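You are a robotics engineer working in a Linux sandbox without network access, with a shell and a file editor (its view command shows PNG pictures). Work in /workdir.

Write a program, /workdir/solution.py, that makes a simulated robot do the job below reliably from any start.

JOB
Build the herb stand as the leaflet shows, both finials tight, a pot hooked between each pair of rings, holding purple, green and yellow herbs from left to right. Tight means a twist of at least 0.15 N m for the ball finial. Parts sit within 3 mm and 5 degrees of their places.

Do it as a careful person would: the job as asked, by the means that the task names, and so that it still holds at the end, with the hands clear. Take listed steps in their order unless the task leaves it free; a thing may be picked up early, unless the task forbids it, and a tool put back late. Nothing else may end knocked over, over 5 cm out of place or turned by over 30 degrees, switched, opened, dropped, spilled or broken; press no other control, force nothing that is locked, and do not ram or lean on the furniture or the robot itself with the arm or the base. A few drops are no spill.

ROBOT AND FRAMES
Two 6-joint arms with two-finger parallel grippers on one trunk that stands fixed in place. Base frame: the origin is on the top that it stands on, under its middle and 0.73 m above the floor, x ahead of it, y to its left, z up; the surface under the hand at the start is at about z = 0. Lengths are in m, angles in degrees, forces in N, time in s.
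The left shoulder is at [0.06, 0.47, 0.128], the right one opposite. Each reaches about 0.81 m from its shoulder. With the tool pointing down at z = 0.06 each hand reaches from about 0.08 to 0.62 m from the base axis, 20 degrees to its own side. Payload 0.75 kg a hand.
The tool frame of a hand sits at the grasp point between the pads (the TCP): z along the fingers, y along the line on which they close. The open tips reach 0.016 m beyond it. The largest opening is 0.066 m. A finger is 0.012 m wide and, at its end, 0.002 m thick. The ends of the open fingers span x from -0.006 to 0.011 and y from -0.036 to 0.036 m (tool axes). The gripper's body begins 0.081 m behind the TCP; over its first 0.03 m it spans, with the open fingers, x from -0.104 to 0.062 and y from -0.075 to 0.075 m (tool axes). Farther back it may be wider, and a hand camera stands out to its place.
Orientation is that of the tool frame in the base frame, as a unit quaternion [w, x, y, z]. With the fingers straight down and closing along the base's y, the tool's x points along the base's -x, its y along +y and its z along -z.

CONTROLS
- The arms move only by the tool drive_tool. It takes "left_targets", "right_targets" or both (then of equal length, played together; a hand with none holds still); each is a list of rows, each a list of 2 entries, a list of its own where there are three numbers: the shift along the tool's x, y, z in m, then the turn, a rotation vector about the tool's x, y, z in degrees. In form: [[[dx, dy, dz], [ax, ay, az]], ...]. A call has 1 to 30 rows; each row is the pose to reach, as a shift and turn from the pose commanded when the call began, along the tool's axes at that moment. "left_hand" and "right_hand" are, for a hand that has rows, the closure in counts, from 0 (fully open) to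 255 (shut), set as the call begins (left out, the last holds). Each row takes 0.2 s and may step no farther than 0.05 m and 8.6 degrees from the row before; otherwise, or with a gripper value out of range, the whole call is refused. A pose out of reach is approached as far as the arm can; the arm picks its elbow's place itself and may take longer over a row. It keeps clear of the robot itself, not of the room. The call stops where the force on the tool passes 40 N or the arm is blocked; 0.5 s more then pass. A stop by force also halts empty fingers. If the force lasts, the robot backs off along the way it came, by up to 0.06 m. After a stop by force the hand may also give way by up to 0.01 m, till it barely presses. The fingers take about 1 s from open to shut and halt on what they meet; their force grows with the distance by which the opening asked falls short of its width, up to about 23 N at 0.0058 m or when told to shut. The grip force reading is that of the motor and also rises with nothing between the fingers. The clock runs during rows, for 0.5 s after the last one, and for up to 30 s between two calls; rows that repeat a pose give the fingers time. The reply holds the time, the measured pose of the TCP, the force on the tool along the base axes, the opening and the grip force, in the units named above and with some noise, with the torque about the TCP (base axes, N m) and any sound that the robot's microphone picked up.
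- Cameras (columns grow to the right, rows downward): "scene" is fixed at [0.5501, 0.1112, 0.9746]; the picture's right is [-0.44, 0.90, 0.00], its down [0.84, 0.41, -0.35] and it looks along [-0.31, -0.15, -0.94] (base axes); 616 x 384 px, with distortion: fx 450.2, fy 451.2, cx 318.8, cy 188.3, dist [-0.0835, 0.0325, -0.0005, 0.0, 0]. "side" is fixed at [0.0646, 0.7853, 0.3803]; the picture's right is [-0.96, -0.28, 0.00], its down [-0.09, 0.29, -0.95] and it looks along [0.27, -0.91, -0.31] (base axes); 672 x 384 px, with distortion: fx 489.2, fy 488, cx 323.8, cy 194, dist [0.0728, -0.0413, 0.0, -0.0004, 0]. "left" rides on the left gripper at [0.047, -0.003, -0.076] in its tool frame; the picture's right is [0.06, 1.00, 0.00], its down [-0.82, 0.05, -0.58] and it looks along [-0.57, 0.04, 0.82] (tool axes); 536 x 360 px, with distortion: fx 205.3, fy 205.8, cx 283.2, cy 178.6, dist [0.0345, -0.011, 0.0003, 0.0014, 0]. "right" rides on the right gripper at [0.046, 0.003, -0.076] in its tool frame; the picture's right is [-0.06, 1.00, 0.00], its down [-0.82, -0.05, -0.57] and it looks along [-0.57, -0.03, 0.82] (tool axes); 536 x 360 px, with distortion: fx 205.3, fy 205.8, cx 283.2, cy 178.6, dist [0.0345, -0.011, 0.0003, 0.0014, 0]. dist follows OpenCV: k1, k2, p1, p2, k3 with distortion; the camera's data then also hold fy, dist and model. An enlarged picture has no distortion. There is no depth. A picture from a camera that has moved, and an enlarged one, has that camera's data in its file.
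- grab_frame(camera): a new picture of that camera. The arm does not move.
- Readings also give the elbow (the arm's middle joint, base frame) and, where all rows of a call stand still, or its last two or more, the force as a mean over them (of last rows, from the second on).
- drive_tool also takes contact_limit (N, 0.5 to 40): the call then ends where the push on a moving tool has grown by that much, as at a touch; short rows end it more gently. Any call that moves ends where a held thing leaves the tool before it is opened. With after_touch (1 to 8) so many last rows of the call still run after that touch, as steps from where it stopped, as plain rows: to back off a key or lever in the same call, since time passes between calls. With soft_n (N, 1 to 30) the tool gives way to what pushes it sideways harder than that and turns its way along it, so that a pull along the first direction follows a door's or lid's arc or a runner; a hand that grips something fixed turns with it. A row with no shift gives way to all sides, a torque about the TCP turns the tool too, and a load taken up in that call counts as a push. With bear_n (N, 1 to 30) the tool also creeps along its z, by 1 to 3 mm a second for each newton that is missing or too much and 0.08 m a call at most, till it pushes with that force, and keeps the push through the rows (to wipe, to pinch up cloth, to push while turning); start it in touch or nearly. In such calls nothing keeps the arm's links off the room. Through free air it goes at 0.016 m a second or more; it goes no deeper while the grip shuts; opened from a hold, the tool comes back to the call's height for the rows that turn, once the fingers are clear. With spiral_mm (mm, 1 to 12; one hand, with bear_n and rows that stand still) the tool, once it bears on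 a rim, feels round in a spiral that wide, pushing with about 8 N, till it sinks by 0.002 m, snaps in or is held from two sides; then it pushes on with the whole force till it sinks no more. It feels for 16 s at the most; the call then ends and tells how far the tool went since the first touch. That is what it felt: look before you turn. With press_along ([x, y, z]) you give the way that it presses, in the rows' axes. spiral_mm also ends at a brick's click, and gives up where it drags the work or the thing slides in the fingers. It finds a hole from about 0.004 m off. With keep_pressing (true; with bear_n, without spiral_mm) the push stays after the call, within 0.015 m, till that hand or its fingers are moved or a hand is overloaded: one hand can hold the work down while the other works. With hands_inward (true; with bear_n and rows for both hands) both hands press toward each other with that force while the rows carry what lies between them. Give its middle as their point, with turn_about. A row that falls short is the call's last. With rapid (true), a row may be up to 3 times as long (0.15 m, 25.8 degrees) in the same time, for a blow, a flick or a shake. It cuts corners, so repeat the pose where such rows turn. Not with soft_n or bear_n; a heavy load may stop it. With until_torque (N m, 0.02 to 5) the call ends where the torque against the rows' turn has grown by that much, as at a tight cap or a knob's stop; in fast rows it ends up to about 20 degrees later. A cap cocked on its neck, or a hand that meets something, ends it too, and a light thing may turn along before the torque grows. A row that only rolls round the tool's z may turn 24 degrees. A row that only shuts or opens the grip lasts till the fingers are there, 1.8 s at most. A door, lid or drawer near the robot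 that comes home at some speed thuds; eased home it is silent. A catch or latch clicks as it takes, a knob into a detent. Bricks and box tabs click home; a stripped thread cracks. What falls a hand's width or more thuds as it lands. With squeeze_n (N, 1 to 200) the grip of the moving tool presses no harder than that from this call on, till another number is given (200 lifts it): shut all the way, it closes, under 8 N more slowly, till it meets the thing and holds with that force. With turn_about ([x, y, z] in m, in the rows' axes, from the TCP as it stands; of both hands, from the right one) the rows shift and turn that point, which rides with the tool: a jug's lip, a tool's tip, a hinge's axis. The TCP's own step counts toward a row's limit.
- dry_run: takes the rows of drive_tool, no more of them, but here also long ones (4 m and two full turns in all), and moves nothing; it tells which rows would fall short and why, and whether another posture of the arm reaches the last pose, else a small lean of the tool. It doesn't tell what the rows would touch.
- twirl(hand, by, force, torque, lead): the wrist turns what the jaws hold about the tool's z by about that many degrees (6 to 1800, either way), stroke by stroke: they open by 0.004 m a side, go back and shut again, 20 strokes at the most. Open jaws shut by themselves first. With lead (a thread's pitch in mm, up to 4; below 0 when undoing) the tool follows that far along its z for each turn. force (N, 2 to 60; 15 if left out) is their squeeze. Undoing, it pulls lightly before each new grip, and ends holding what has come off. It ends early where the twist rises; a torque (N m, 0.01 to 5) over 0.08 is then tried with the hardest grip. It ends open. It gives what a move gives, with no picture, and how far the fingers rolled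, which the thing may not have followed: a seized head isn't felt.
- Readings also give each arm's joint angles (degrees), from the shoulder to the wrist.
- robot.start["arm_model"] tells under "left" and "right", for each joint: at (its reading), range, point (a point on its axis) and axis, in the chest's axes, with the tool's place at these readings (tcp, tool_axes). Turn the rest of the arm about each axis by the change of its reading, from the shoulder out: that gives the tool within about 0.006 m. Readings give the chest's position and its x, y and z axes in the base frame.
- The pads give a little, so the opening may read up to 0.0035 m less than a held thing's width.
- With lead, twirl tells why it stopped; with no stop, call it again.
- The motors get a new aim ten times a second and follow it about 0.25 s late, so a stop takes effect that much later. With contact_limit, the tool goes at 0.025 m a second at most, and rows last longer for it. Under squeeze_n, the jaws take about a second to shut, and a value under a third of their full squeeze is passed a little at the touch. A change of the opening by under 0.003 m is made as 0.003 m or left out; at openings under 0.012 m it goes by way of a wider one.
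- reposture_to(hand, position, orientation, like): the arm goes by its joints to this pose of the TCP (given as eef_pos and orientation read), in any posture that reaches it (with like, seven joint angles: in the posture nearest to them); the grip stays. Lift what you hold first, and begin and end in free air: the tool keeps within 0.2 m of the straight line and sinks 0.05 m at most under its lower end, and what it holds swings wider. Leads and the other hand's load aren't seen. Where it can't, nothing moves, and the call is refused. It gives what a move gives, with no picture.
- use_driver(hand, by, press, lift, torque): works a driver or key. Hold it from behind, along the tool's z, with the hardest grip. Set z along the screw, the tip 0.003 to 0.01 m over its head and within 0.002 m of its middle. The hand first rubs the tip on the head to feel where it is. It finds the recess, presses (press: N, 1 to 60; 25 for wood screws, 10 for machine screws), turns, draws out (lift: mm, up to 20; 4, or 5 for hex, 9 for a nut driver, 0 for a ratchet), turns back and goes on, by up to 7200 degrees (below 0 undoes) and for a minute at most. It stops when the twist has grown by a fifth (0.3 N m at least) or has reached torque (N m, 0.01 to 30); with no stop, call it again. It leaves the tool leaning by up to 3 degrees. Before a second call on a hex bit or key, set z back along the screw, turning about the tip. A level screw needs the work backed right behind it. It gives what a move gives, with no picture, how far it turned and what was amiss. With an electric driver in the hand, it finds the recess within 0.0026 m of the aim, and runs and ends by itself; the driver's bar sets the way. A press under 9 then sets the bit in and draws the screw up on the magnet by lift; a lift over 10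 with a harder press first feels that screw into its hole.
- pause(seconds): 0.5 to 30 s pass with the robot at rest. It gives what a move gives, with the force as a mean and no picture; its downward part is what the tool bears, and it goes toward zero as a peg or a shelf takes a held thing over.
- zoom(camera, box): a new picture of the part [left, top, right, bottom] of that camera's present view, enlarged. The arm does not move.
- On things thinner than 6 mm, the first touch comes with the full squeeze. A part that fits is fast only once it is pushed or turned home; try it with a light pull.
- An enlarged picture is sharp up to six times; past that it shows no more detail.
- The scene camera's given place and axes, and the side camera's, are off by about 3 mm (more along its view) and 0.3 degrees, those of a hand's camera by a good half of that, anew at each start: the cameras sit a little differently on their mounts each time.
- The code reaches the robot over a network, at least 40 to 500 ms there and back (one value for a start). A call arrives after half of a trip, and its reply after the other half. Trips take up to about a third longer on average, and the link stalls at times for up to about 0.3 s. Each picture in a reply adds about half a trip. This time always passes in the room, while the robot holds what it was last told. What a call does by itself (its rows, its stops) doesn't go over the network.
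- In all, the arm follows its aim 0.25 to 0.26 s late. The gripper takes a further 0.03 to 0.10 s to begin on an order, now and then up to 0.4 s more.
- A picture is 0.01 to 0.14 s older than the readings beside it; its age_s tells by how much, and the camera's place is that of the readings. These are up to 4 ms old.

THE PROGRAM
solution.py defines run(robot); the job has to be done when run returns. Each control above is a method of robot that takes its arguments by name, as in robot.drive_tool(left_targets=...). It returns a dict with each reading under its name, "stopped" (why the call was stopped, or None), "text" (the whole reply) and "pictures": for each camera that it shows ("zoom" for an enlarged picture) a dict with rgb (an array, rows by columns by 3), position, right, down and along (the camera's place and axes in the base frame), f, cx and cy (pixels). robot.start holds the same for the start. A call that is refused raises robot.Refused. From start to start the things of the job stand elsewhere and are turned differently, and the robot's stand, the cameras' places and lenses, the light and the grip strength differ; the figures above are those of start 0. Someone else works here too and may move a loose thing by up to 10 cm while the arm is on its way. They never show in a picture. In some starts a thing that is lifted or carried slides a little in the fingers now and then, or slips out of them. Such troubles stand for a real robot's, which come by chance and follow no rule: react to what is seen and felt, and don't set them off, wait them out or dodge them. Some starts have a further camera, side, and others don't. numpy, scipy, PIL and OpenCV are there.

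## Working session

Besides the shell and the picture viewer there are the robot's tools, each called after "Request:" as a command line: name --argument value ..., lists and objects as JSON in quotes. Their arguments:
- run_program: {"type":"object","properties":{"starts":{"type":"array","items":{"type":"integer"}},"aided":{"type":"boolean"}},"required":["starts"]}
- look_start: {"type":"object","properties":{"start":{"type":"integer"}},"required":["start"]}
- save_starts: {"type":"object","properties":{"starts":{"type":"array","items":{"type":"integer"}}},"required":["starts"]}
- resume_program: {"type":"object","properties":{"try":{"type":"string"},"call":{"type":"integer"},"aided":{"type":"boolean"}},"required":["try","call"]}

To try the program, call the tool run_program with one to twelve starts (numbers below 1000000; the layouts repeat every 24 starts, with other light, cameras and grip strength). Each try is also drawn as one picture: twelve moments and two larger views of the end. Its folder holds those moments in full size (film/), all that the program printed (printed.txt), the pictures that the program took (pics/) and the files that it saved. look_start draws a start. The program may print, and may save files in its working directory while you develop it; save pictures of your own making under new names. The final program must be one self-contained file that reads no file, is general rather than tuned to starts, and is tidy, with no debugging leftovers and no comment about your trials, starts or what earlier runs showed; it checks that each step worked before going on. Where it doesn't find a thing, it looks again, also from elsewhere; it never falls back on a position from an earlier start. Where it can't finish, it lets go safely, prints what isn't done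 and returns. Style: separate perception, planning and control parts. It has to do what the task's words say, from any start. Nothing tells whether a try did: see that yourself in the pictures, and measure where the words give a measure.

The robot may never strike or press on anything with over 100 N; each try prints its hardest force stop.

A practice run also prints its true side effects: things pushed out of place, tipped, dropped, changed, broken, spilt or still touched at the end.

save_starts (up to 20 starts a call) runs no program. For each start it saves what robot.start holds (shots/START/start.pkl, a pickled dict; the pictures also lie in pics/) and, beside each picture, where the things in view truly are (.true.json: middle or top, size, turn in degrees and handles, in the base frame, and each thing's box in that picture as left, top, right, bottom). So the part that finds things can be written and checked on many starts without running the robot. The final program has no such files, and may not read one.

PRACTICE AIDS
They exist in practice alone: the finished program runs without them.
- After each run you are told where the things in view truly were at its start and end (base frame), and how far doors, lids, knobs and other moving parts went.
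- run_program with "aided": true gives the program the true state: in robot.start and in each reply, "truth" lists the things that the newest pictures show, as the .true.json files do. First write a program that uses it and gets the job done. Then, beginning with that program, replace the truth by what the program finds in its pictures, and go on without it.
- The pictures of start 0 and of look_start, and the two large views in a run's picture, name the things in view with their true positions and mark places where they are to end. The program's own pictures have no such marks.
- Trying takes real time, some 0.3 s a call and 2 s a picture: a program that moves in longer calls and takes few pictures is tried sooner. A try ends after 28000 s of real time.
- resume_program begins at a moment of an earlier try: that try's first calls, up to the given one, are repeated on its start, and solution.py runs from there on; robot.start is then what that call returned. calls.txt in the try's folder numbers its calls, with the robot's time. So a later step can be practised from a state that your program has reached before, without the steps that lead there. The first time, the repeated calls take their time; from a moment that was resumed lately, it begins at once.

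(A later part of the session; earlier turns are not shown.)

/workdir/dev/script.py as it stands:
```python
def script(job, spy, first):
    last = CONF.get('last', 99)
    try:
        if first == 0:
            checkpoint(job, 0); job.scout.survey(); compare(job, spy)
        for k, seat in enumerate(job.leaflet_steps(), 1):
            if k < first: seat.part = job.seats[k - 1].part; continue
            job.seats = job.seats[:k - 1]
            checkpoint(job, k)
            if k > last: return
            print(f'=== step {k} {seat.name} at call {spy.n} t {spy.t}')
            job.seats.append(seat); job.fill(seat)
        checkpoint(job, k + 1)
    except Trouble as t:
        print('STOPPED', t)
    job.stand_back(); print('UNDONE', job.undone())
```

Request:
run_program --starts '[0,2,3,4,6,7,8,9,10,11]' --aided true

```text
start 0: the program ran to its end; ended at 59 s after 28 calls; force stops 0; side effects: none; picture: runs/022_start0/film.png
truly, at the start (base frame, m): name plate middle [0.425, 0.017, 0.026], turned -90.0 degrees; square post middle [0.39, -0.208, 0.086], turned -90.0 degrees; square rail middle [0.214, 0.017, 0.026], turned -90.0 degrees; hanging pot middle [0.37, 0.321, 0.049], turned -69.0 degrees; round rail middle [0.156, 0.017, 0.024], turned -90.0 degrees; purple lavender bunch middle [0.142, -0.242, 0.06], turned 77.0 degrees; yellow camomile bunch middle [0.403, -0.287, 0.06], turned -136.0 degrees; hanging pot middle [0.261, 0.337, 0.049], turned -90.0 degrees; green basil bunch middle [0.229, -0.338, 0.06], turned -76.0 degrees; square post middle [0.39, 0.242, 0.086], turned -90.0 degrees; hanging pot middle [0.216, 0.242, 0.049], turned -90.0 degrees; ball finial middle [0.316, 0.257, 0.021], turned 81.0 degrees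; ball finial middle [0.31, -0.208, 0.027], turned -90.0 degrees; herb stand foot middle [0.31, 0.017, 0.032], turned -90.0 degrees; white work board middle [0.29, 0.017, 0.017], turned -90.0 degrees; leaflet middle [0.59, -0.017, 0.133], turned -90.0 degrees
truly, at the end (base frame, m): name plate middle [0.425, 0.017, 0.026], turned -90.0 degrees; square post middle [0.39, -0.208, 0.086], turned -90.0 degrees; square rail middle [0.214, 0.017, 0.026], turned -90.0 degrees; hanging pot middle [0.37, 0.321, 0.049], turned -69.0 degrees; round rail middle [0.156, 0.017, 0.024], turned -90.0 degrees; purple lavender bunch middle [0.142, -0.242, 0.06], turned 77.0 degrees; yellow camomile bunch middle [0.403, -0.287, 0.06], turned -136.0 degrees; hanging pot middle [0.261, 0.337, 0.049], turned -90.0 degrees; green basil bunch middle [0.229, -0.338, 0.06], turned -76.0 degrees; square post middle [0.39, 0.242, 0.086], turned -90.0 degrees; hanging pot middle [0.216, 0.242, 0.049], turned -90.0 degrees; ball finial middle [0.316, 0.257, 0.021], turned 81.0 degrees; ball finial middle [0.31, -0.208, 0.027], turned -90.0 degrees

start 2: the program ran to its end; ended at 59 s after 30 calls; force stops 0; side effects: none; picture: runs/022_start2/film.png
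truly, at the start (base frame, m): name plate middle [0.475, -0.033, 0.026], turned -90.0 degrees; square post middle [0.44, -0.258, 0.086], turned -90.0 degrees; square rail middle [0.264, -0.033, 0.026], turned -90.0 degrees; hanging pot middle [0.432, 0.298, 0.049], turned -104.0 degrees; round rail middle [0.206, -0.033, 0.024], turned -90.0 degrees; purple lavender bunch middle [0.452, -0.339, 0.06], turned 145.0 degrees; yellow camomile bunch middle [0.26, -0.272, 0.06], turned 80.0 degrees; hanging pot middle [0.319, 0.29, 0.049], turned -132.0 degrees; green basil bunch middle [0.227, -0.385, 0.06], turned -140.0 degrees; square post middle [0.44, 0.192, 0.086], turned -90.0 degrees; hanging pot middle [0.266, 0.192, 0.049], turned -90.0 degrees; ball finial middle [0.38, 0.203, 0.021], turned 5.0 degrees; ball finial middle [0.36, -0.258, 0.027], turned -90.0 degrees; herb stand foot middle [0.36, -0.033, 0.032], turned -90.0 degrees; white work board middle [0.34, -0.033, 0.017], turned -90.0 degrees; leaflet middle [0.631, 0.008, 0.133], turned -92.0 degrees
truly, at the end (base frame, m): name plate middle [0.475, -0.033, 0.026], turned -90.0 degrees; square post middle [0.44, -0.258, 0.086], turned -90.0 degrees; square rail middle [0.264, -0.033, 0.026], turned -90.0 degrees; hanging pot middle [0.432, 0.298, 0.049], turned -104.0 degrees; round rail middle [0.206, -0.033, 0.024], turned -90.0 degrees; purple lavender bunch middle [0.452, -0.339, 0.06], turned 145.0 degrees; yellow camomile bunch middle [0.26, -0.272, 0.06], turned 80.0 degrees; hanging pot middle [0.319, 0.29, 0.049], turned -132.0 degrees; green basil bunch middle [0.227, -0.385, 0.06], turned -140.0 degrees; square post middle [0.44, 0.192, 0.086], turned -90.0 degrees; hanging pot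 middle [0.266, 0.192, 0.049], turned -90.0 degrees; ball finial middle [0.38, 0.203, 0.021], turned 5.0 degrees; ball finial middle [0.36, -0.258, 0.027], turned -90.0 degrees

start 3: the program ran to its end; ended at 60 s after 34 calls; force stops 0; side effects: none; picture: runs/022_start3/film.png
truly, at the start (base frame, m): name plate middle [0.425, -0.033, 0.026], turned -90.0 degrees; square post middle [0.39, -0.258, 0.086], turned -90.0 degrees; square rail middle [0.214, -0.033, 0.026], turned -90.0 degrees; hanging pot middle [0.376, 0.287, 0.049], turned -90.0 degrees; round rail middle [0.156, -0.033, 0.024], turned -90.0 degrees; purple lavender bunch middle [0.145, -0.354, 0.06], turned -89.0 degrees; yellow camomile bunch middle [0.43, -0.357, 0.06], turned -52.0 degrees; hanging pot middle [0.261, 0.287, 0.049], turned -90.0 degrees; green basil bunch middle [0.137, -0.281, 0.06], turned 159.0 degrees; square post middle [0.39, 0.192, 0.086], turned -90.0 degrees; hanging pot middle [0.216, 0.192, 0.049], turned -90.0 degrees; ball finial middle [0.31, 0.192, 0.027], turned -90.0 degrees; ball finial middle [0.298, -0.275, 0.021], turned -80.0 degrees; herb stand foot middle [0.31, -0.033, 0.032], turned -90.0 degrees; white work board middle [0.29, -0.033, 0.017], turned -90.0 degrees; leaflet middle [0.576, -0.045, 0.133], turned -93.0 degrees
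truly, at the end (base frame, m): name plate middle [0.425, -0.033, 0.026], turned -90.0 degrees; square post middle [0.39, -0.258, 0.086], turned -90.0 degrees; square rail middle [0.214, -0.033, 0.026], turned -90.0 degrees; hanging pot middle [0.376, 0.287, 0.049], turned -90.0 degrees; round rail middle [0.156, -0.033, 0.024], turned -90.0 degrees; purple lavender bunch middle [0.145, -0.354, 0.06], turned -89.0 degrees; yellow camomile bunch middle [0.43, -0.357, 0.06], turned -52.0 degrees; hanging pot middle [0.261, 0.287, 0.049], turned -90.0 degrees; green basil bunch middle [0.137, -0.281, 0.06], turned 159.0 degrees; square post middle [0.39, 0.192, 0.086], turned -90.0 degrees; hanging pot middle [0.216, 0.192, 0.049], turned -90.0 degrees; ball finial middle [0.31, 0.192, 0.027], turned -90.0 degrees; ball finial middle [0.298, -0.275, 0.021], turned -80.0 degrees

start 4: the program ran to its end; ended at 65 s after 45 calls; force stops 0; side effects: none; picture: runs/022_start4/film.png
truly, at the start (base frame, m): name plate middle [0.425, 0.017, 0.026], turned -90.0 degrees; square post middle [0.39, -0.208, 0.086], turned -90.0 degrees; square rail middle [0.214, 0.017, 0.026], turned -90.0 degrees; hanging pot middle [0.376, 0.337, 0.049], turned -90.0 degrees; round rail middle [0.156, 0.017, 0.024], turned -90.0 degrees; purple lavender bunch middle [0.237, -0.28, 0.06], turned 2.0 degrees; yellow camomile bunch middle [0.397, -0.303, 0.06], turned -90.0 degrees; hanging pot middle [0.248, 0.348, 0.049], turned -147.0 degrees; green basil bunch middle [0.329, -0.337, 0.06], turned 9.0 degrees; square post middle [0.39, 0.242, 0.086], turned -90.0 degrees; hanging pot middle [0.216, 0.242, 0.049], turned -90.0 degrees; ball finial middle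 [0.31, 0.242, 0.027], turned -90.0 degrees; ball finial middle [0.302, -0.207, 0.022], turned 151.0 degrees; herb stand foot middle [0.31, 0.017, 0.032], turned -90.0 degrees; white work board middle [0.29, 0.017, 0.017], turned -90.0 degrees; leaflet middle [0.572, -0.028, 0.133], turned -93.0 degrees
truly, at the end (base frame, m): name plate middle [0.425, 0.017, 0.026], turned -90.0 degrees; square post middle [0.39, -0.208, 0.086], turned -90.0 degrees; square rail middle [0.214, 0.017, 0.026], turned -90.0 degrees; hanging pot middle [0.376, 0.337, 0.049], turned -90.0 degrees; round rail middle [0.156, 0.017, 0.024], turned -90.0 degrees; purple lavender bunch middle [0.237, -0.28, 0.06], turned 2.0 degrees; yellow camomile bunch middle [0.397, -0.303, 0.06], turned -90.0 degrees; hanging pot middle [0.248, 0.348, 0.049], turned -147.0 degrees; green basil bunch middle [0.329, -0.337, 0.06], turned 9.0 degrees; square post middle [0.39, 0.242, 0.086], turned -90.0 degrees; hanging pot middle [0.216, 0.242, 0.049], turned -90.0 degrees; ball finial middle [0.31, 0.242, 0.027], turned -90.0 degrees; ball finial middle [0.302, -0.207, 0.022], turned 151.0 degrees

start 6: the program ran to its end; ended at 77 s after 38 calls; force stops 0; side effects: none; picture: runs/022_start6/film.png
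truly, at the start (base frame, m): name plate middle [0.375, -0.033, 0.026], turned -90.0 degrees; square post middle [0.34, -0.258, 0.086], turned -90.0 degrees; square rail middle [0.164, -0.033, 0.026], turned -90.0 degrees; hanging pot middle [0.326, 0.287, 0.049], turned -90.0 degrees; round rail middle [0.106, -0.033, 0.024], turned -90.0 degrees; purple lavender bunch middle [0.494, -0.341, 0.022], turned 82.0 degrees; yellow camomile bunch middle [0.221, -0.487, 0.022], turned -179.0 degrees; hanging pot middle [0.211, 0.287, 0.049], turned -90.0 degrees; green basil bunch middle [0.203, -0.268, 0.06], turned 120.0 degrees; square post middle [0.34, 0.192, 0.086], turned -90.0 degrees; hanging pot middle [0.166, 0.192, 0.049], turned -90.0 degrees; ball finial middle [0.26, 0.192, 0.027], turned -90.0 degrees; ball finial middle [0.26, -0.258, 0.027], turned -90.0 degrees; leaflet middle [0.524, 0.02, 0.133], turned -93.0 degrees; herb stand foot middle [0.26, -0.033, 0.032], turned -90.0 degrees; white work board middle [0.24, -0.033, 0.017], turned -90.0 degrees
truly, at the end (base frame, m): name plate middle [0.375, -0.033, 0.026], turned -90.0 degrees; square post middle [0.34, -0.258, 0.086], turned -90.0 degrees; square rail middle [0.164, -0.033, 0.026], turned -90.0 degrees; hanging pot middle [0.326, 0.287, 0.049], turned -90.0 degrees; round rail middle [0.106, -0.033, 0.024], turned -90.0 degrees; purple lavender bunch middle [0.494, -0.341, 0.022], turned 82.0 degrees; yellow camomile bunch middle [0.221, -0.487, 0.022], turned -179.0 degrees; hanging pot middle [0.211, 0.287, 0.049], turned -90.0 degrees; green basil bunch middle [0.203, -0.268, 0.06], turned 120.0 degrees; square post middle [0.34, 0.192, 0.086], turned -90.0 degrees; hanging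 pot middle [0.166, 0.192, 0.049], turned -90.0 degrees; ball finial middle [0.26, 0.192, 0.027], turned -90.0 degrees; ball finial middle [0.26, -0.258, 0.027], turned -90.0 degrees

start 7: the program ran to its end; ended at 68 s after 29 calls; force stops 0; side effects: none; picture: runs/022_start7/film.png
truly, at the start (base frame, m): name plate middle [0.425, 0.017, 0.026], turned -90.0 degrees; square post middle [0.39, -0.208, 0.086], turned -90.0 degrees; square rail middle [0.214, 0.017, 0.026], turned -90.0 degrees; hanging pot middle [0.374, 0.318, 0.049], turned 25.0 degrees; round rail middle [0.156, 0.017, 0.024], turned -90.0 degrees; purple lavender bunch middle [0.438, -0.283, 0.06], turned 9.0 degrees; yellow camomile bunch middle [0.206, -0.287, 0.06], turned -158.0 degrees; hanging pot middle [0.261, 0.337, 0.049], turned -90.0 degrees; green basil bunch middle [0.035, -0.272, 0.022], turned -85.0 degrees; square post middle [0.39, 0.242, 0.086], turned -90.0 degrees; hanging pot middle [0.216, 0.242, 0.049], turned -90.0 degrees; ball finial middle [0.31, 0.242, 0.027], turned -90.0 degrees; ball finial middle [0.31, -0.208, 0.027], turned -90.0 degrees; herb stand foot middle [0.31, 0.017, 0.032], turned -90.0 degrees; white work board middle [0.29, 0.017, 0.017], turned -90.0 degrees; leaflet middle [0.563, -0.018, 0.133], turned -91.0 degrees
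truly, at the end (base frame, m): name plate middle [0.425, 0.017, 0.026], turned -90.0 degrees; square post middle [0.39, -0.208, 0.086], turned -90.0 degrees; square rail middle [0.214, 0.017, 0.026], turned -90.0 degrees; hanging pot middle [0.374, 0.318, 0.049], turned 25.0 degrees; round rail middle [0.156, 0.017, 0.024], turned -90.0 degrees; purple lavender bunch middle [0.438, -0.283, 0.06], turned 9.0 degrees; yellow camomile bunch middle [0.206, -0.287, 0.06], turned -158.0 degrees; hanging pot middle [0.261, 0.337, 0.049], turned -90.0 degrees; green basil bunch middle [0.035, -0.272, 0.022], turned -85.0 degrees; square post middle [0.39, 0.242, 0.086], turned -90.0 degrees; hanging pot middle [0.216, 0.242, 0.049], turned -90.0 degrees; ball finial middle [0.31, 0.242, 0.027], turned -90.0 degrees; ball finial middle [0.31, -0.208, 0.027], turned -90.0 degrees

start 8: the program ran to its end; ended at 69 s after 38 calls; force stops 0; side effects: none; picture: runs/022_start8/film.png
truly, at the start (base frame, m): name plate middle [0.475, 0.017, 0.026], turned -90.0 degrees; square post middle [0.44, -0.208, 0.086], turned -90.0 degrees; square rail middle [0.264, 0.017, 0.026], turned -90.0 degrees; hanging pot middle [0.426, 0.337, 0.049], turned -90.0 degrees; round rail middle [0.206, 0.017, 0.024], turned -90.0 degrees; purple lavender bunch middle [0.474, -0.287, 0.06], turned 179.0 degrees; yellow camomile bunch middle [0.462, -0.425, 0.022], turned -175.0 degrees; hanging pot middle [0.298, 0.326, 0.049], turned 88.0 degrees; green basil bunch middle [0.28, -0.314, 0.06], turned -170.0 degrees; square post middle [0.44, 0.242, 0.086], turned -90.0 degrees; hanging pot middle [0.266, 0.242, 0.049], turned -90.0 degrees; ball finial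 middle [0.36, 0.242, 0.027], turned -90.0 degrees; ball finial middle [0.36, -0.208, 0.027], turned -90.0 degrees; herb stand foot middle [0.36, 0.017, 0.032], turned -90.0 degrees; white work board middle [0.34, 0.017, 0.017], turned -90.0 degrees; leaflet middle [0.623, -0.066, 0.133], turned -93.0 degrees
truly, at the end (base frame, m): name plate middle [0.475, 0.017, 0.026], turned -90.0 degrees; square post middle [0.44, -0.208, 0.086], turned -90.0 degrees; square rail middle [0.264, 0.017, 0.026], turned -90.0 degrees; hanging pot middle [0.426, 0.337, 0.049], turned -90.0 degrees; round rail middle [0.206, 0.017, 0.024], turned -90.0 degrees; purple lavender bunch middle [0.474, -0.287, 0.06], turned 179.0 degrees; yellow camomile bunch middle [0.462, -0.425, 0.022], turned -175.0 degrees; hanging pot middle [0.298, 0.326, 0.049], turned 88.0 degrees; green basil bunch middle [0.28, -0.314, 0.06], turned -170.0 degrees; square post middle [0.44, 0.242, 0.086], turned -90.0 degrees; hanging pot middle [0.266, 0.242, 0.049], turned -90.0 degrees; ball finial middle [0.36, 0.242, 0.027], turned -90.0 degrees; ball finial middle [0.36, -0.208, 0.027], turned -90.0 degrees

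start 9: the program ran to its end; ended at 59 s after 28 calls; force stops 0; side effects: none; picture: runs/022_start9/film.png
truly, at the start (base frame, m): name plate middle [0.375, 0.017, 0.026], turned -90.0 degrees; square post middle [0.34, -0.208, 0.086], turned -90.0 degrees; square rail middle [0.164, 0.017, 0.026], turned -90.0 degrees; hanging pot middle [0.304, 0.337, 0.049], turned -172.0 degrees; round rail middle [0.106, 0.017, 0.024], turned -90.0 degrees; purple lavender bunch middle [0.122, -0.34, 0.06], turned 59.0 degrees; yellow camomile bunch middle [0.268, -0.341, 0.06], turned -126.0 degrees; hanging pot middle [0.211, 0.337, 0.049], turned -90.0 degrees; green basil bunch middle [0.109, -0.245, 0.06], turned 45.0 degrees; square post middle [0.34, 0.242, 0.086], turned -90.0 degrees; hanging pot middle [0.166, 0.242, 0.049], turned -90.0 degrees; ball finial middle [0.26, 0.242, 0.027], turned -90.0 degrees; ball finial middle [0.253, -0.22, 0.021], turned 12.0 degrees; herb stand foot middle [0.26, 0.017, 0.032], turned -90.0 degrees; leaflet middle [0.512, 0.029, 0.133], turned -89.0 degrees; white work board middle [0.24, 0.017, 0.017], turned -90.0 degrees
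truly, at the end (base frame, m): name plate middle [0.375, 0.017, 0.026], turned -90.0 degrees; square post middle [0.34, -0.208, 0.086], turned -90.0 degrees; square rail middle [0.164, 0.017, 0.026], turned -90.0 degrees; hanging pot middle [0.304, 0.337, 0.049], turned -172.0 degrees; round rail middle [0.106, 0.017, 0.024], turned -90.0 degrees; purple lavender bunch middle [0.122, -0.34, 0.06], turned 59.0 degrees; yellow camomile bunch middle [0.268, -0.341, 0.06], turned -126.0 degrees; hanging pot middle [0.211, 0.337, 0.049], turned -90.0 degrees; green basil bunch middle [0.109, -0.245, 0.06], turned 45.0 degrees; square post middle [0.34, 0.242, 0.086], turned -90.0 degrees; hanging pot middle [0.166, 0.242, 0.049], turned -90.0 degrees; ball finial middle [0.26, 0.242, 0.027], turned -90.0 degrees; ball finial middle [0.253, -0.22, 0.021], turned 12.0 degrees

start 10: the program ran to its end; ended at 66 s after 28 calls; force stops 0; side effects: none; picture: runs/022_start10/film.png
truly, at the start (base frame, m): name plate middle [0.425, 0.017, 0.026], turned -90.0 degrees; square post middle [0.39, -0.208, 0.086], turned -90.0 degrees; square rail middle [0.214, 0.017, 0.026], turned -90.0 degrees; hanging pot middle [0.376, 0.337, 0.049], turned -90.0 degrees; round rail middle [0.156, 0.017, 0.024], turned -90.0 degrees; purple lavender bunch middle [0.184, -0.231, 0.06], turned -101.0 degrees; yellow camomile bunch middle [0.166, -0.315, 0.06], turned 138.0 degrees; hanging pot middle [0.277, 0.348, 0.049], turned -178.0 degrees; green basil bunch middle [0.44, -0.294, 0.06], turned -128.0 degrees; square post middle [0.39, 0.242, 0.086], turned -90.0 degrees; hanging pot middle [0.216, 0.242, 0.049], turned -90.0 degrees; ball finial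 middle [0.31, 0.242, 0.027], turned -90.0 degrees; ball finial middle [0.31, -0.208, 0.027], turned -90.0 degrees; herb stand foot middle [0.31, 0.017, 0.032], turned -90.0 degrees; white work board middle [0.29, 0.017, 0.017], turned -90.0 degrees; leaflet middle [0.565, -0.03, 0.133], turned -90.0 degrees
truly, at the end (base frame, m): name plate middle [0.425, 0.017, 0.026], turned -90.0 degrees; square post middle [0.39, -0.208, 0.086], turned -90.0 degrees; square rail middle [0.214, 0.017, 0.026], turned -90.0 degrees; hanging pot middle [0.376, 0.337, 0.049], turned -90.0 degrees; round rail middle [0.156, 0.017, 0.024], turned -90.0 degrees; purple lavender bunch middle [0.184, -0.231, 0.06], turned -101.0 degrees; yellow camomile bunch middle [0.166, -0.315, 0.06], turned 138.0 degrees; hanging pot middle [0.277, 0.348, 0.049], turned -178.0 degrees; green basil bunch middle [0.44, -0.294, 0.06], turned -128.0 degrees; square post middle [0.39, 0.242, 0.086], turned -90.0 degrees; hanging pot middle [0.216, 0.242, 0.049], turned -90.0 degrees; ball finial middle [0.31, 0.242, 0.027], turned -90.0 degrees; ball finial middle [0.31, -0.208, 0.027], turned -90.0 degrees

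start 11: the program ran to its end; ended at 71 s after 37 calls; force stops 0; side effects: none; picture: runs/022_start11/film.png
truly, at the start (base frame, m): name plate middle [0.375, 0.017, 0.026], turned -90.0 degrees; square post middle [0.34, -0.208, 0.086], turned -90.0 degrees; square rail middle [0.164, 0.017, 0.026], turned -90.0 degrees; hanging pot middle [0.326, 0.337, 0.049], turned -90.0 degrees; round rail middle [0.106, 0.017, 0.024], turned -90.0 degrees; purple lavender bunch middle [0.254, -0.43, 0.022], turned -159.0 degrees; yellow camomile bunch middle [0.282, -0.284, 0.06], turned 50.0 degrees; hanging pot middle [0.211, 0.337, 0.049], turned -90.0 degrees; green basil bunch middle [0.116, -0.26, 0.06], turned 71.0 degrees; square post middle [0.34, 0.242, 0.086], turned -90.0 degrees; hanging pot middle [0.166, 0.242, 0.049], turned -90.0 degrees; ball finial middle [0.273, 0.25, 0.022], turned 113.0 degrees; ball finial middle [0.26, -0.208, 0.027], turned -90.0 degrees; leaflet middle [0.538, 0.074, 0.133], turned -90.0 degrees; herb stand foot middle [0.26, 0.017, 0.032], turned -90.0 degrees; white work board middle [0.24, 0.017, 0.017], turned -90.0 degrees
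truly, at the end (base frame, m): name plate middle [0.375, 0.017, 0.026], turned -90.0 degrees; square post middle [0.34, -0.208, 0.086], turned -90.0 degrees; square rail middle [0.164, 0.017, 0.026], turned -90.0 degrees; hanging pot middle [0.326, 0.337, 0.049], turned -90.0 degrees; round rail middle [0.106, 0.017, 0.024], turned -90.0 degrees; purple lavender bunch middle [0.254, -0.43, 0.022], turned -159.0 degrees; yellow camomile bunch middle [0.282, -0.284, 0.06], turned 50.0 degrees; hanging pot middle [0.211, 0.337, 0.049], turned -90.0 degrees; green basil bunch middle [0.116, -0.26, 0.06], turned 71.0 degrees; square post middle [0.34, 0.242, 0.086], turned -90.0 degrees; hanging pot middle [0.166, 0.242, 0.049], turned -90.0 degrees; ball finial middle [0.273, 0.25, 0.022], turned 113.0 degrees; ball finial middle [0.26, -0.208, 0.027], turned -90.0 degrees
```

```bash
cd /workdir; ls runs | tail -15; tail -30 runs/022_start0/dev.txt; echo ----; tail -30 runs/022_start0/printed.txt
```

```text
019_start1
019_start5
020_start1
020_start5
021_start1
022_start0
022_start10
022_start11
022_start2
022_start3
022_start4
022_start6
022_start7
022_start8
022_start9
   [9] recognise round rail 0.91 [152.  16.  24.] tilt 13 head 180
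   [10] recognise square rail 0.98 [210.  16.  25.] tilt 1 head 0
   [11] recognise pot 0.80 [257. 336.  49.] tilt 0 head -0
   [12] recognise pot 0.81 [212. 241.  49.] tilt 0 head -0
   [13] recognise pot 0.81 [367. 320.  48.] tilt 0 head 20
   [14] recognise herb 0.95 [ 138. -243.   60.] tilt 1 head -0
   [15] recognise herb 0.91 [ 225. -339.   60.] tilt 1 head -0
   [16] recognise herb 0.95 [ 399. -288.   60.] tilt 0 head 0
   [17] recognise finial 0.96 [312. 256.  22.] tilt 87 head 180
   [18] recognise finial 0.94 [ 306. -209.   26.] tilt 0 head -0
   [20] look l d5.1/3.69 marks 0.93
   [22] look l d0.6/0.09 marks 0.91
   [25] look r d8.5/2.95 marks 0.97
   [27] look r d1.9/0.15 marks 0.88
Traceback (most recent call last):
  File "solution.py", line 2262, in run
    script(job, spy, first)
    ~~~~~~^^^^^^^^^^^^^^^^^
  File "<string>", line 5, in script
NameError: name 'compare' is not defined. Did you mean: 'compile'?
calls 28 t 58.6 real 135 {'drive_tool': 15, 'grab_frame': 8, 'zoom': 21}
----
```

```bash
cd /workdir; wc -l src/*.py dev/harness.py; cat dev/harness.py
```

```text
   100 src/a_basics.py
   203 src/b_solids.py
    66 src/c_kin.py
   224 src/d_world.py
   276 src/e_fit.py
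   279 src/f_eyes.py
   313 src/g_plan.py
   193 src/h_ctrl.py
   102 src/i_job.py
   367 src/j_job.py
   147 dev/harness.py
  2270 total

# ---------------- dev harness (never in the final file) ----------------
import pickle, sys, os, time, glob, traceback, json, io
np.set_printoptions(linewidth=200, suppress=True, precision=2)
CONF = json.load(open('/workdir/dev/conf.json'))
_SHARED = {}
def _shared():
    if not _SHARED:
        for n, v in list(globals().items()):
            if isinstance(v, (Shape, Kind)): _SHARED[n] = v
            if isinstance(v, Kind):
                for i, g in enumerate(v.grasps): _SHARED[f'{n}.g{i}'] = g
        for s in BOTH: _SHARED[f'FINGER{s}'] = FINGERS[s]
        for n, v in list(globals().items()):
            if isinstance(v, type) and v.__module__ == Node.__module__: _SHARED['class ' + n] = v
    return _SHARED
def dump(obj, path):
    ids = {id(v): k for k, v in _shared().items()}
    class P(pickle.Pickler):
        def persistent_id(self, o):
            if isinstance(o, Spy): return 'robot'
            return ids.get(id(o))
    with open(path, 'wb') as f: P(f, 2).dump(obj)
def load(path, robot=None):
    class U(pickle.Unpickler):
        def persistent_load(self, k): return robot if k == 'robot' else _shared()[k]
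    return U(open(path, 'rb')).load()
class Spy:
    def __init__(s, robot):
        s.r, s.start, s.n, s.log, s.truth, s.t = robot, robot.start, 0, [], robot.start.get('truth'), robot.start.get('t', 0)
        s.Refused = robot.Refused; s.real = {}
    def __getattr__(s, name):
        def call(**kw):
            t0 = time.time(); r = getattr(s.r, name)(**kw); s.n += 1; s.real[name] = s.real.get(name, 0) + time.time() - t0
            s.t = r.get('t', s.t); s.truth = r.get('truth') or s.truth
            rec = dict(r)
            if r.get('pictures'):
                rec['pictures'] = {c: dict(p, rgb=cv2.imencode('.png', np.asarray(p['rgb']), [cv2.IMWRITE_PNG_COMPRESSION, 1])[1]) for c, p in r['pictures'].items()}
            s.log.append((s.n, name, kw, rec))
            if r.get('stopped') or name not in ('drive_tool', 'zoom', 'grab_frame') or 'sound' in r.get('text', ''):
                txt = ' | '.join(l for l in r.get('text', '').split('\n') if not l.startswith(('left_', 'right_', 'chest', 't:', 'left joints', 'right joints')))
                print(f'   [{s.n}] {name}: {txt[:420]}')
            return r
        return call
class Replay(Spy):
    def __init__(s, log, n):
        s.all = {e[0]: e for e in log}; s.n = n; s.Refused = KeyError; s.t = 0; s.truth = None; s.real = {}
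    def __getattr__(s, name):
        def call(**kw):
            s.n += 1; _, was, _, r = s.all[s.n]
            assert was == name, f'replay diverged at {s.n}: {was} vs {name}'
            r = dict(r); s.truth = r.get('truth') or s.truth
            if r.get('pictures'): r['pictures'] = {c: dict(p, rgb=cv2.imdecode(p['rgb'], 1)) for c, p in r['pictures'].items()}
            return r
        return call
def overlay(fit, k=0, scale=1.0):
    v = fit.views[k]; im = cv2.resize((255 * (v.rgb / 255) ** .7).astype(np.uint8), None, fx=scale, fy=scale, interpolation=cv2.INTER_CUBIC); n = 0
    for o in getattr(fit, 'outlines', []):
        m = len(o.points)
        if o.view is v:
            for p, l, t in zip(v.project(o._world()[0])[0], fit.left[n:n + m], fit.trust[n:n + m]):
                cv2.circle(im, tuple(np.round(((p + .5) * scale - .5) * 8).astype(int)), 8, (0, 255, 0) if (t > .25 and abs(l) < 1.2) else (255, 0, 0), -1, cv2.LINE_AA, 3)
        n += m
    return im
def fmt(t):
    return f'{np.round(t[:3, 3] * 1000, 1)} r{np.round(rotvec(t[:3, :3]) / DEG, 1)}'
OUT = ['.']; LASTFIT = [None]; SPY = [None]
_refine = Fit.refine
def _refine2(self, *a, **k):
    LASTFIT[0] = self; _refine(self, *a, **k); self.end = [n.local for n in self.free]; return self
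Fit.refine = _refine2
def save_fit(fit, tag):
    os.makedirs(OUT[0] + '/ov', exist_ok=True)
    for k in range(len(fit.views)): cv2.imwrite(f'{OUT[0]}/ov/{SPY[0].n:03d}_{tag}{k}.jpg', overlay(fit, k)[..., ::-1], [cv2.IMWRITE_JPEG_QUALITY, 90])
FOOT_TRUE = [[]]
def err(w, p):
    T = SPY[0].truth or []; F = FOOT_TRUE[0] = [t for t in T if t['name'] == 'herb stand foot'] or FOOT_TRUE[0]; T = [t for t in T if p.kind.name.replace('herb', 'bunch') in t['name']]
    if not T or not F: return ''
    at = apply(inverse(w.board.world), p.middle) + np.array(F[0]['centre']) * [1, 1, 0]; t = min(T, key=lambda t: np.linalg.norm(at - t['centre']))
    return ' E(%.1f %.1f %.1f t%.0f/%d)' % (*(at - t['centre']) * 1000, angle_between(p.world[:3, 2], Z), t['tilt'])
_look = Eyes.look
def _look2(self, hands, focus=(), close_up=(), **kw):
    h0 = {h: self.world.limbs[h].hand.world for h in hands}; p0 = {p: p.local for p in focus}; LASTFIT[0] = None
    seen = _look(self, hands, focus, close_up, **kw); fit = LASTFIT[0]
    s = f'   [{SPY[0].n}] look'
    for h in hands: s += f' {h[0]} d%.1f/%.2f' % (apart(h0[h], self.world.limbs[h].hand.world)[0] * 1000, apart(h0[h], self.world.limbs[h].hand.world)[1])
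    if fit is not None:
        s += f' marks {fit.share([self.world.board, self.world.foot]):.2f}'
        for p in focus: s += f' | {p.name} ' + (f'{fit.share([p]):.2f}/{fit.expected.get(p)} d%.1f/%.1f' % (np.linalg.norm(apply(p0[p], p.shape.middle) - apply(p.local, p.shape.middle)) * 1000, apart(p0[p], p.local)[1]) if p in seen else 'UNSEEN') + (err(self.world, p) if p is focus[0] else '')
        save_fit(fit, 'look')
    print(s); return seen
Eyes.look = _look2
_follow = Eyes.follow
def _follow2(self, views, part, *a, **k):
    ok = _follow(self, views, part, *a, **k); fit = LASTFIT[0]
    if not ok and getattr(fit, 'outlines', None):
        keep = part.local; part.local = fit.end[0]; save_fit(fit, 'miss'); part.local = keep
        print(f'   [{SPY[0].n}] missed {part.name}: {fit.share():.2f}/{fit.expected.get(part)}')
    return ok
Eyes.follow = _follow2
_recognise = recognise
def recognise(views, kind, guesses, bodies, *a, **k):
    part, share = _recognise(views, kind, guesses, bodies, *a, **k)
    if kind is not POTS or len(guesses) < 6:
        print(f'   [{SPY[0].n}] recognise {kind.name} {share:.2f}', '' if part is None else f'{np.round(part.middle * 1000)} tilt {angle_between(part.world[:3, 2], Z):.0f} head {heading(part.world[:3, 0]):.0f}')
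        if part is not None:
            cov = part.cov; part.cov = spread(.001, .001); save_fit(Fit(views, bodies + [part], [part], [part]).refine((2,)), 'rec'); part.cov = cov
    return part, share
def _wrap(cls, name, after=None, before=None):
    f = getattr(cls, name)
    def g(self, *a, **k):
        if before: before(self, *a, **k)
        r = f(self, *a, **k)
        if after: after(self, r, *a, **k)
        return r
    setattr(cls, name, g)
def _gi(part, grasp): return f'g{part.kind.grasps.index(grasp)}/tilt{angle_between(-(part.world @ grasp.tool)[:3, 2], Z):.0f}'
_wrap(Arm, 'settle', before=lambda s, goal, pts, *a, **k: setattr(s, '_m', (s.miss(goal, pts), SPY[0].n)),
      after=lambda s, r, goal, pts, *a, **k: print('   settle %.1f/%.1f -> %.2f/%.1f in %d' % (*np.array(s._m[0]) * 1000, *np.array(s.miss(goal, pts)) * 1000, SPY[0].n - s._m[1])))
_wrap(Arm, 'sink', before=lambda s, *a, **k: setattr(s, '_z', s.pose[2, 3]), after=lambda s, r, d, *a, **k: print('   sink %.1f went %.1f F' % (d * 1000, (s._z - s.pose[2, 3]) * 1000), s.reply[s.name + '_ft_force']))
_wrap(Arm, 'grip', after=lambda s, r, gap, **k: gap or print(f'   gripped {s.limb.gap * 1000:.1f}', s.reply[s.name + '_finger_force']))
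_wrap(Fitter, 'pass_gate', after=lambda s, r, arm, part, seat, gate: print('   gate', r, (seat.height(part) - gate) * 1000))
_wrap(Fitter, 'centre_over', after=lambda s, r, arm, part, *a: print(f'   finial z {part.world[2, 3] * 1000 - 174:.1f}'))
_wrap(Fitter, 'tighten', after=lambda s, r, arm, g: print('   TIGHT', r, [round(e[3][arm.name + '_torque'][2], 2) for e in getattr(SPY[0], 'log', [])[-9:] if e[1] == 'drive_tool']))
_wrap(Seat, 'holds', after=lambda s, r, part: print('   SEATED', r, twist_to(s.above(0), part.world) * [1e3, 1e3, 1e3, 57, 57, 57]))
_wrap(Planner, 'route', after=lambda s, r, part, start, goal: print(f'ROUTE {part.name} at {np.round(part.middle * 1000)} tilt {angle_between(part.world[:3, 2], Z):.0f}:', r and (r[0], part.kind.grasps.index(r[1]), 'direct' if r[2] is goal else f'via {np.round(r[2].at[:3, 3] * 1000)} tilt {angle_between(r[2].at[:3, 2], Z):.0f}')))
_wrap(Scout, 'watch', after=lambda s, r, hand, pts, *a: print('   watcher', r, np.round((s.world.limbs[hand].camera.world[:3, 3] - pts.mean(0)) * 1000)))
_wrap(Eyes, 'presence', after=lambda s, r, cam, part: (r is None or r < 0.7) and print(f'   [{SPY[0].n}] presence {part.name} {r}'))
_wrap(Eyes, 'follow_foot', after=lambda s, r, cam: print(f'   [{SPY[0].n}] foot', fmt(s.world.foot.local), 'scene says', fmt(LASTFIT[0].end[0]), '%.2f' % LASTFIT[0].share([s.world.foot])))
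exec(open('/workdir/dev/' + CONF.get('script', 'script.py')).read())
def run(robot):
    real_out = sys.stdout; sys.stdout = open('dev.txt', 'w', buffering=1)
    spy = Spy(robot); SPY[0] = spy; t0 = time.time(); job = None; first = 0
    try:
        if robot.start.get('t', 0) > 0.5 or not robot.start.get('arm_model') or CONF.get('force_resume'):
            job, first, spy.n = load(CONF['resume'], spy); print('resumed', CONF['resume'])
        else:
            job = Job(spy)
        script(job, spy, first)
    except Exception:
        traceback.print_exc(file=sys.stdout)
    finally:
        pickle.dump(spy.log, open('log.pkl', 'wb'))
        print(f'calls {spy.n} t {spy.t} real {time.time() - t0:.0f}', {k: round(v) for k, v in spy.real.items()})
        sys.stdout.close(); sys.stdout = real_out
def checkpoint(job, k):
    if OUT[0] == '.': dump((job, k, SPY[0].n), f'ck{k:02d}_{SPY[0].n}.pkl')
```

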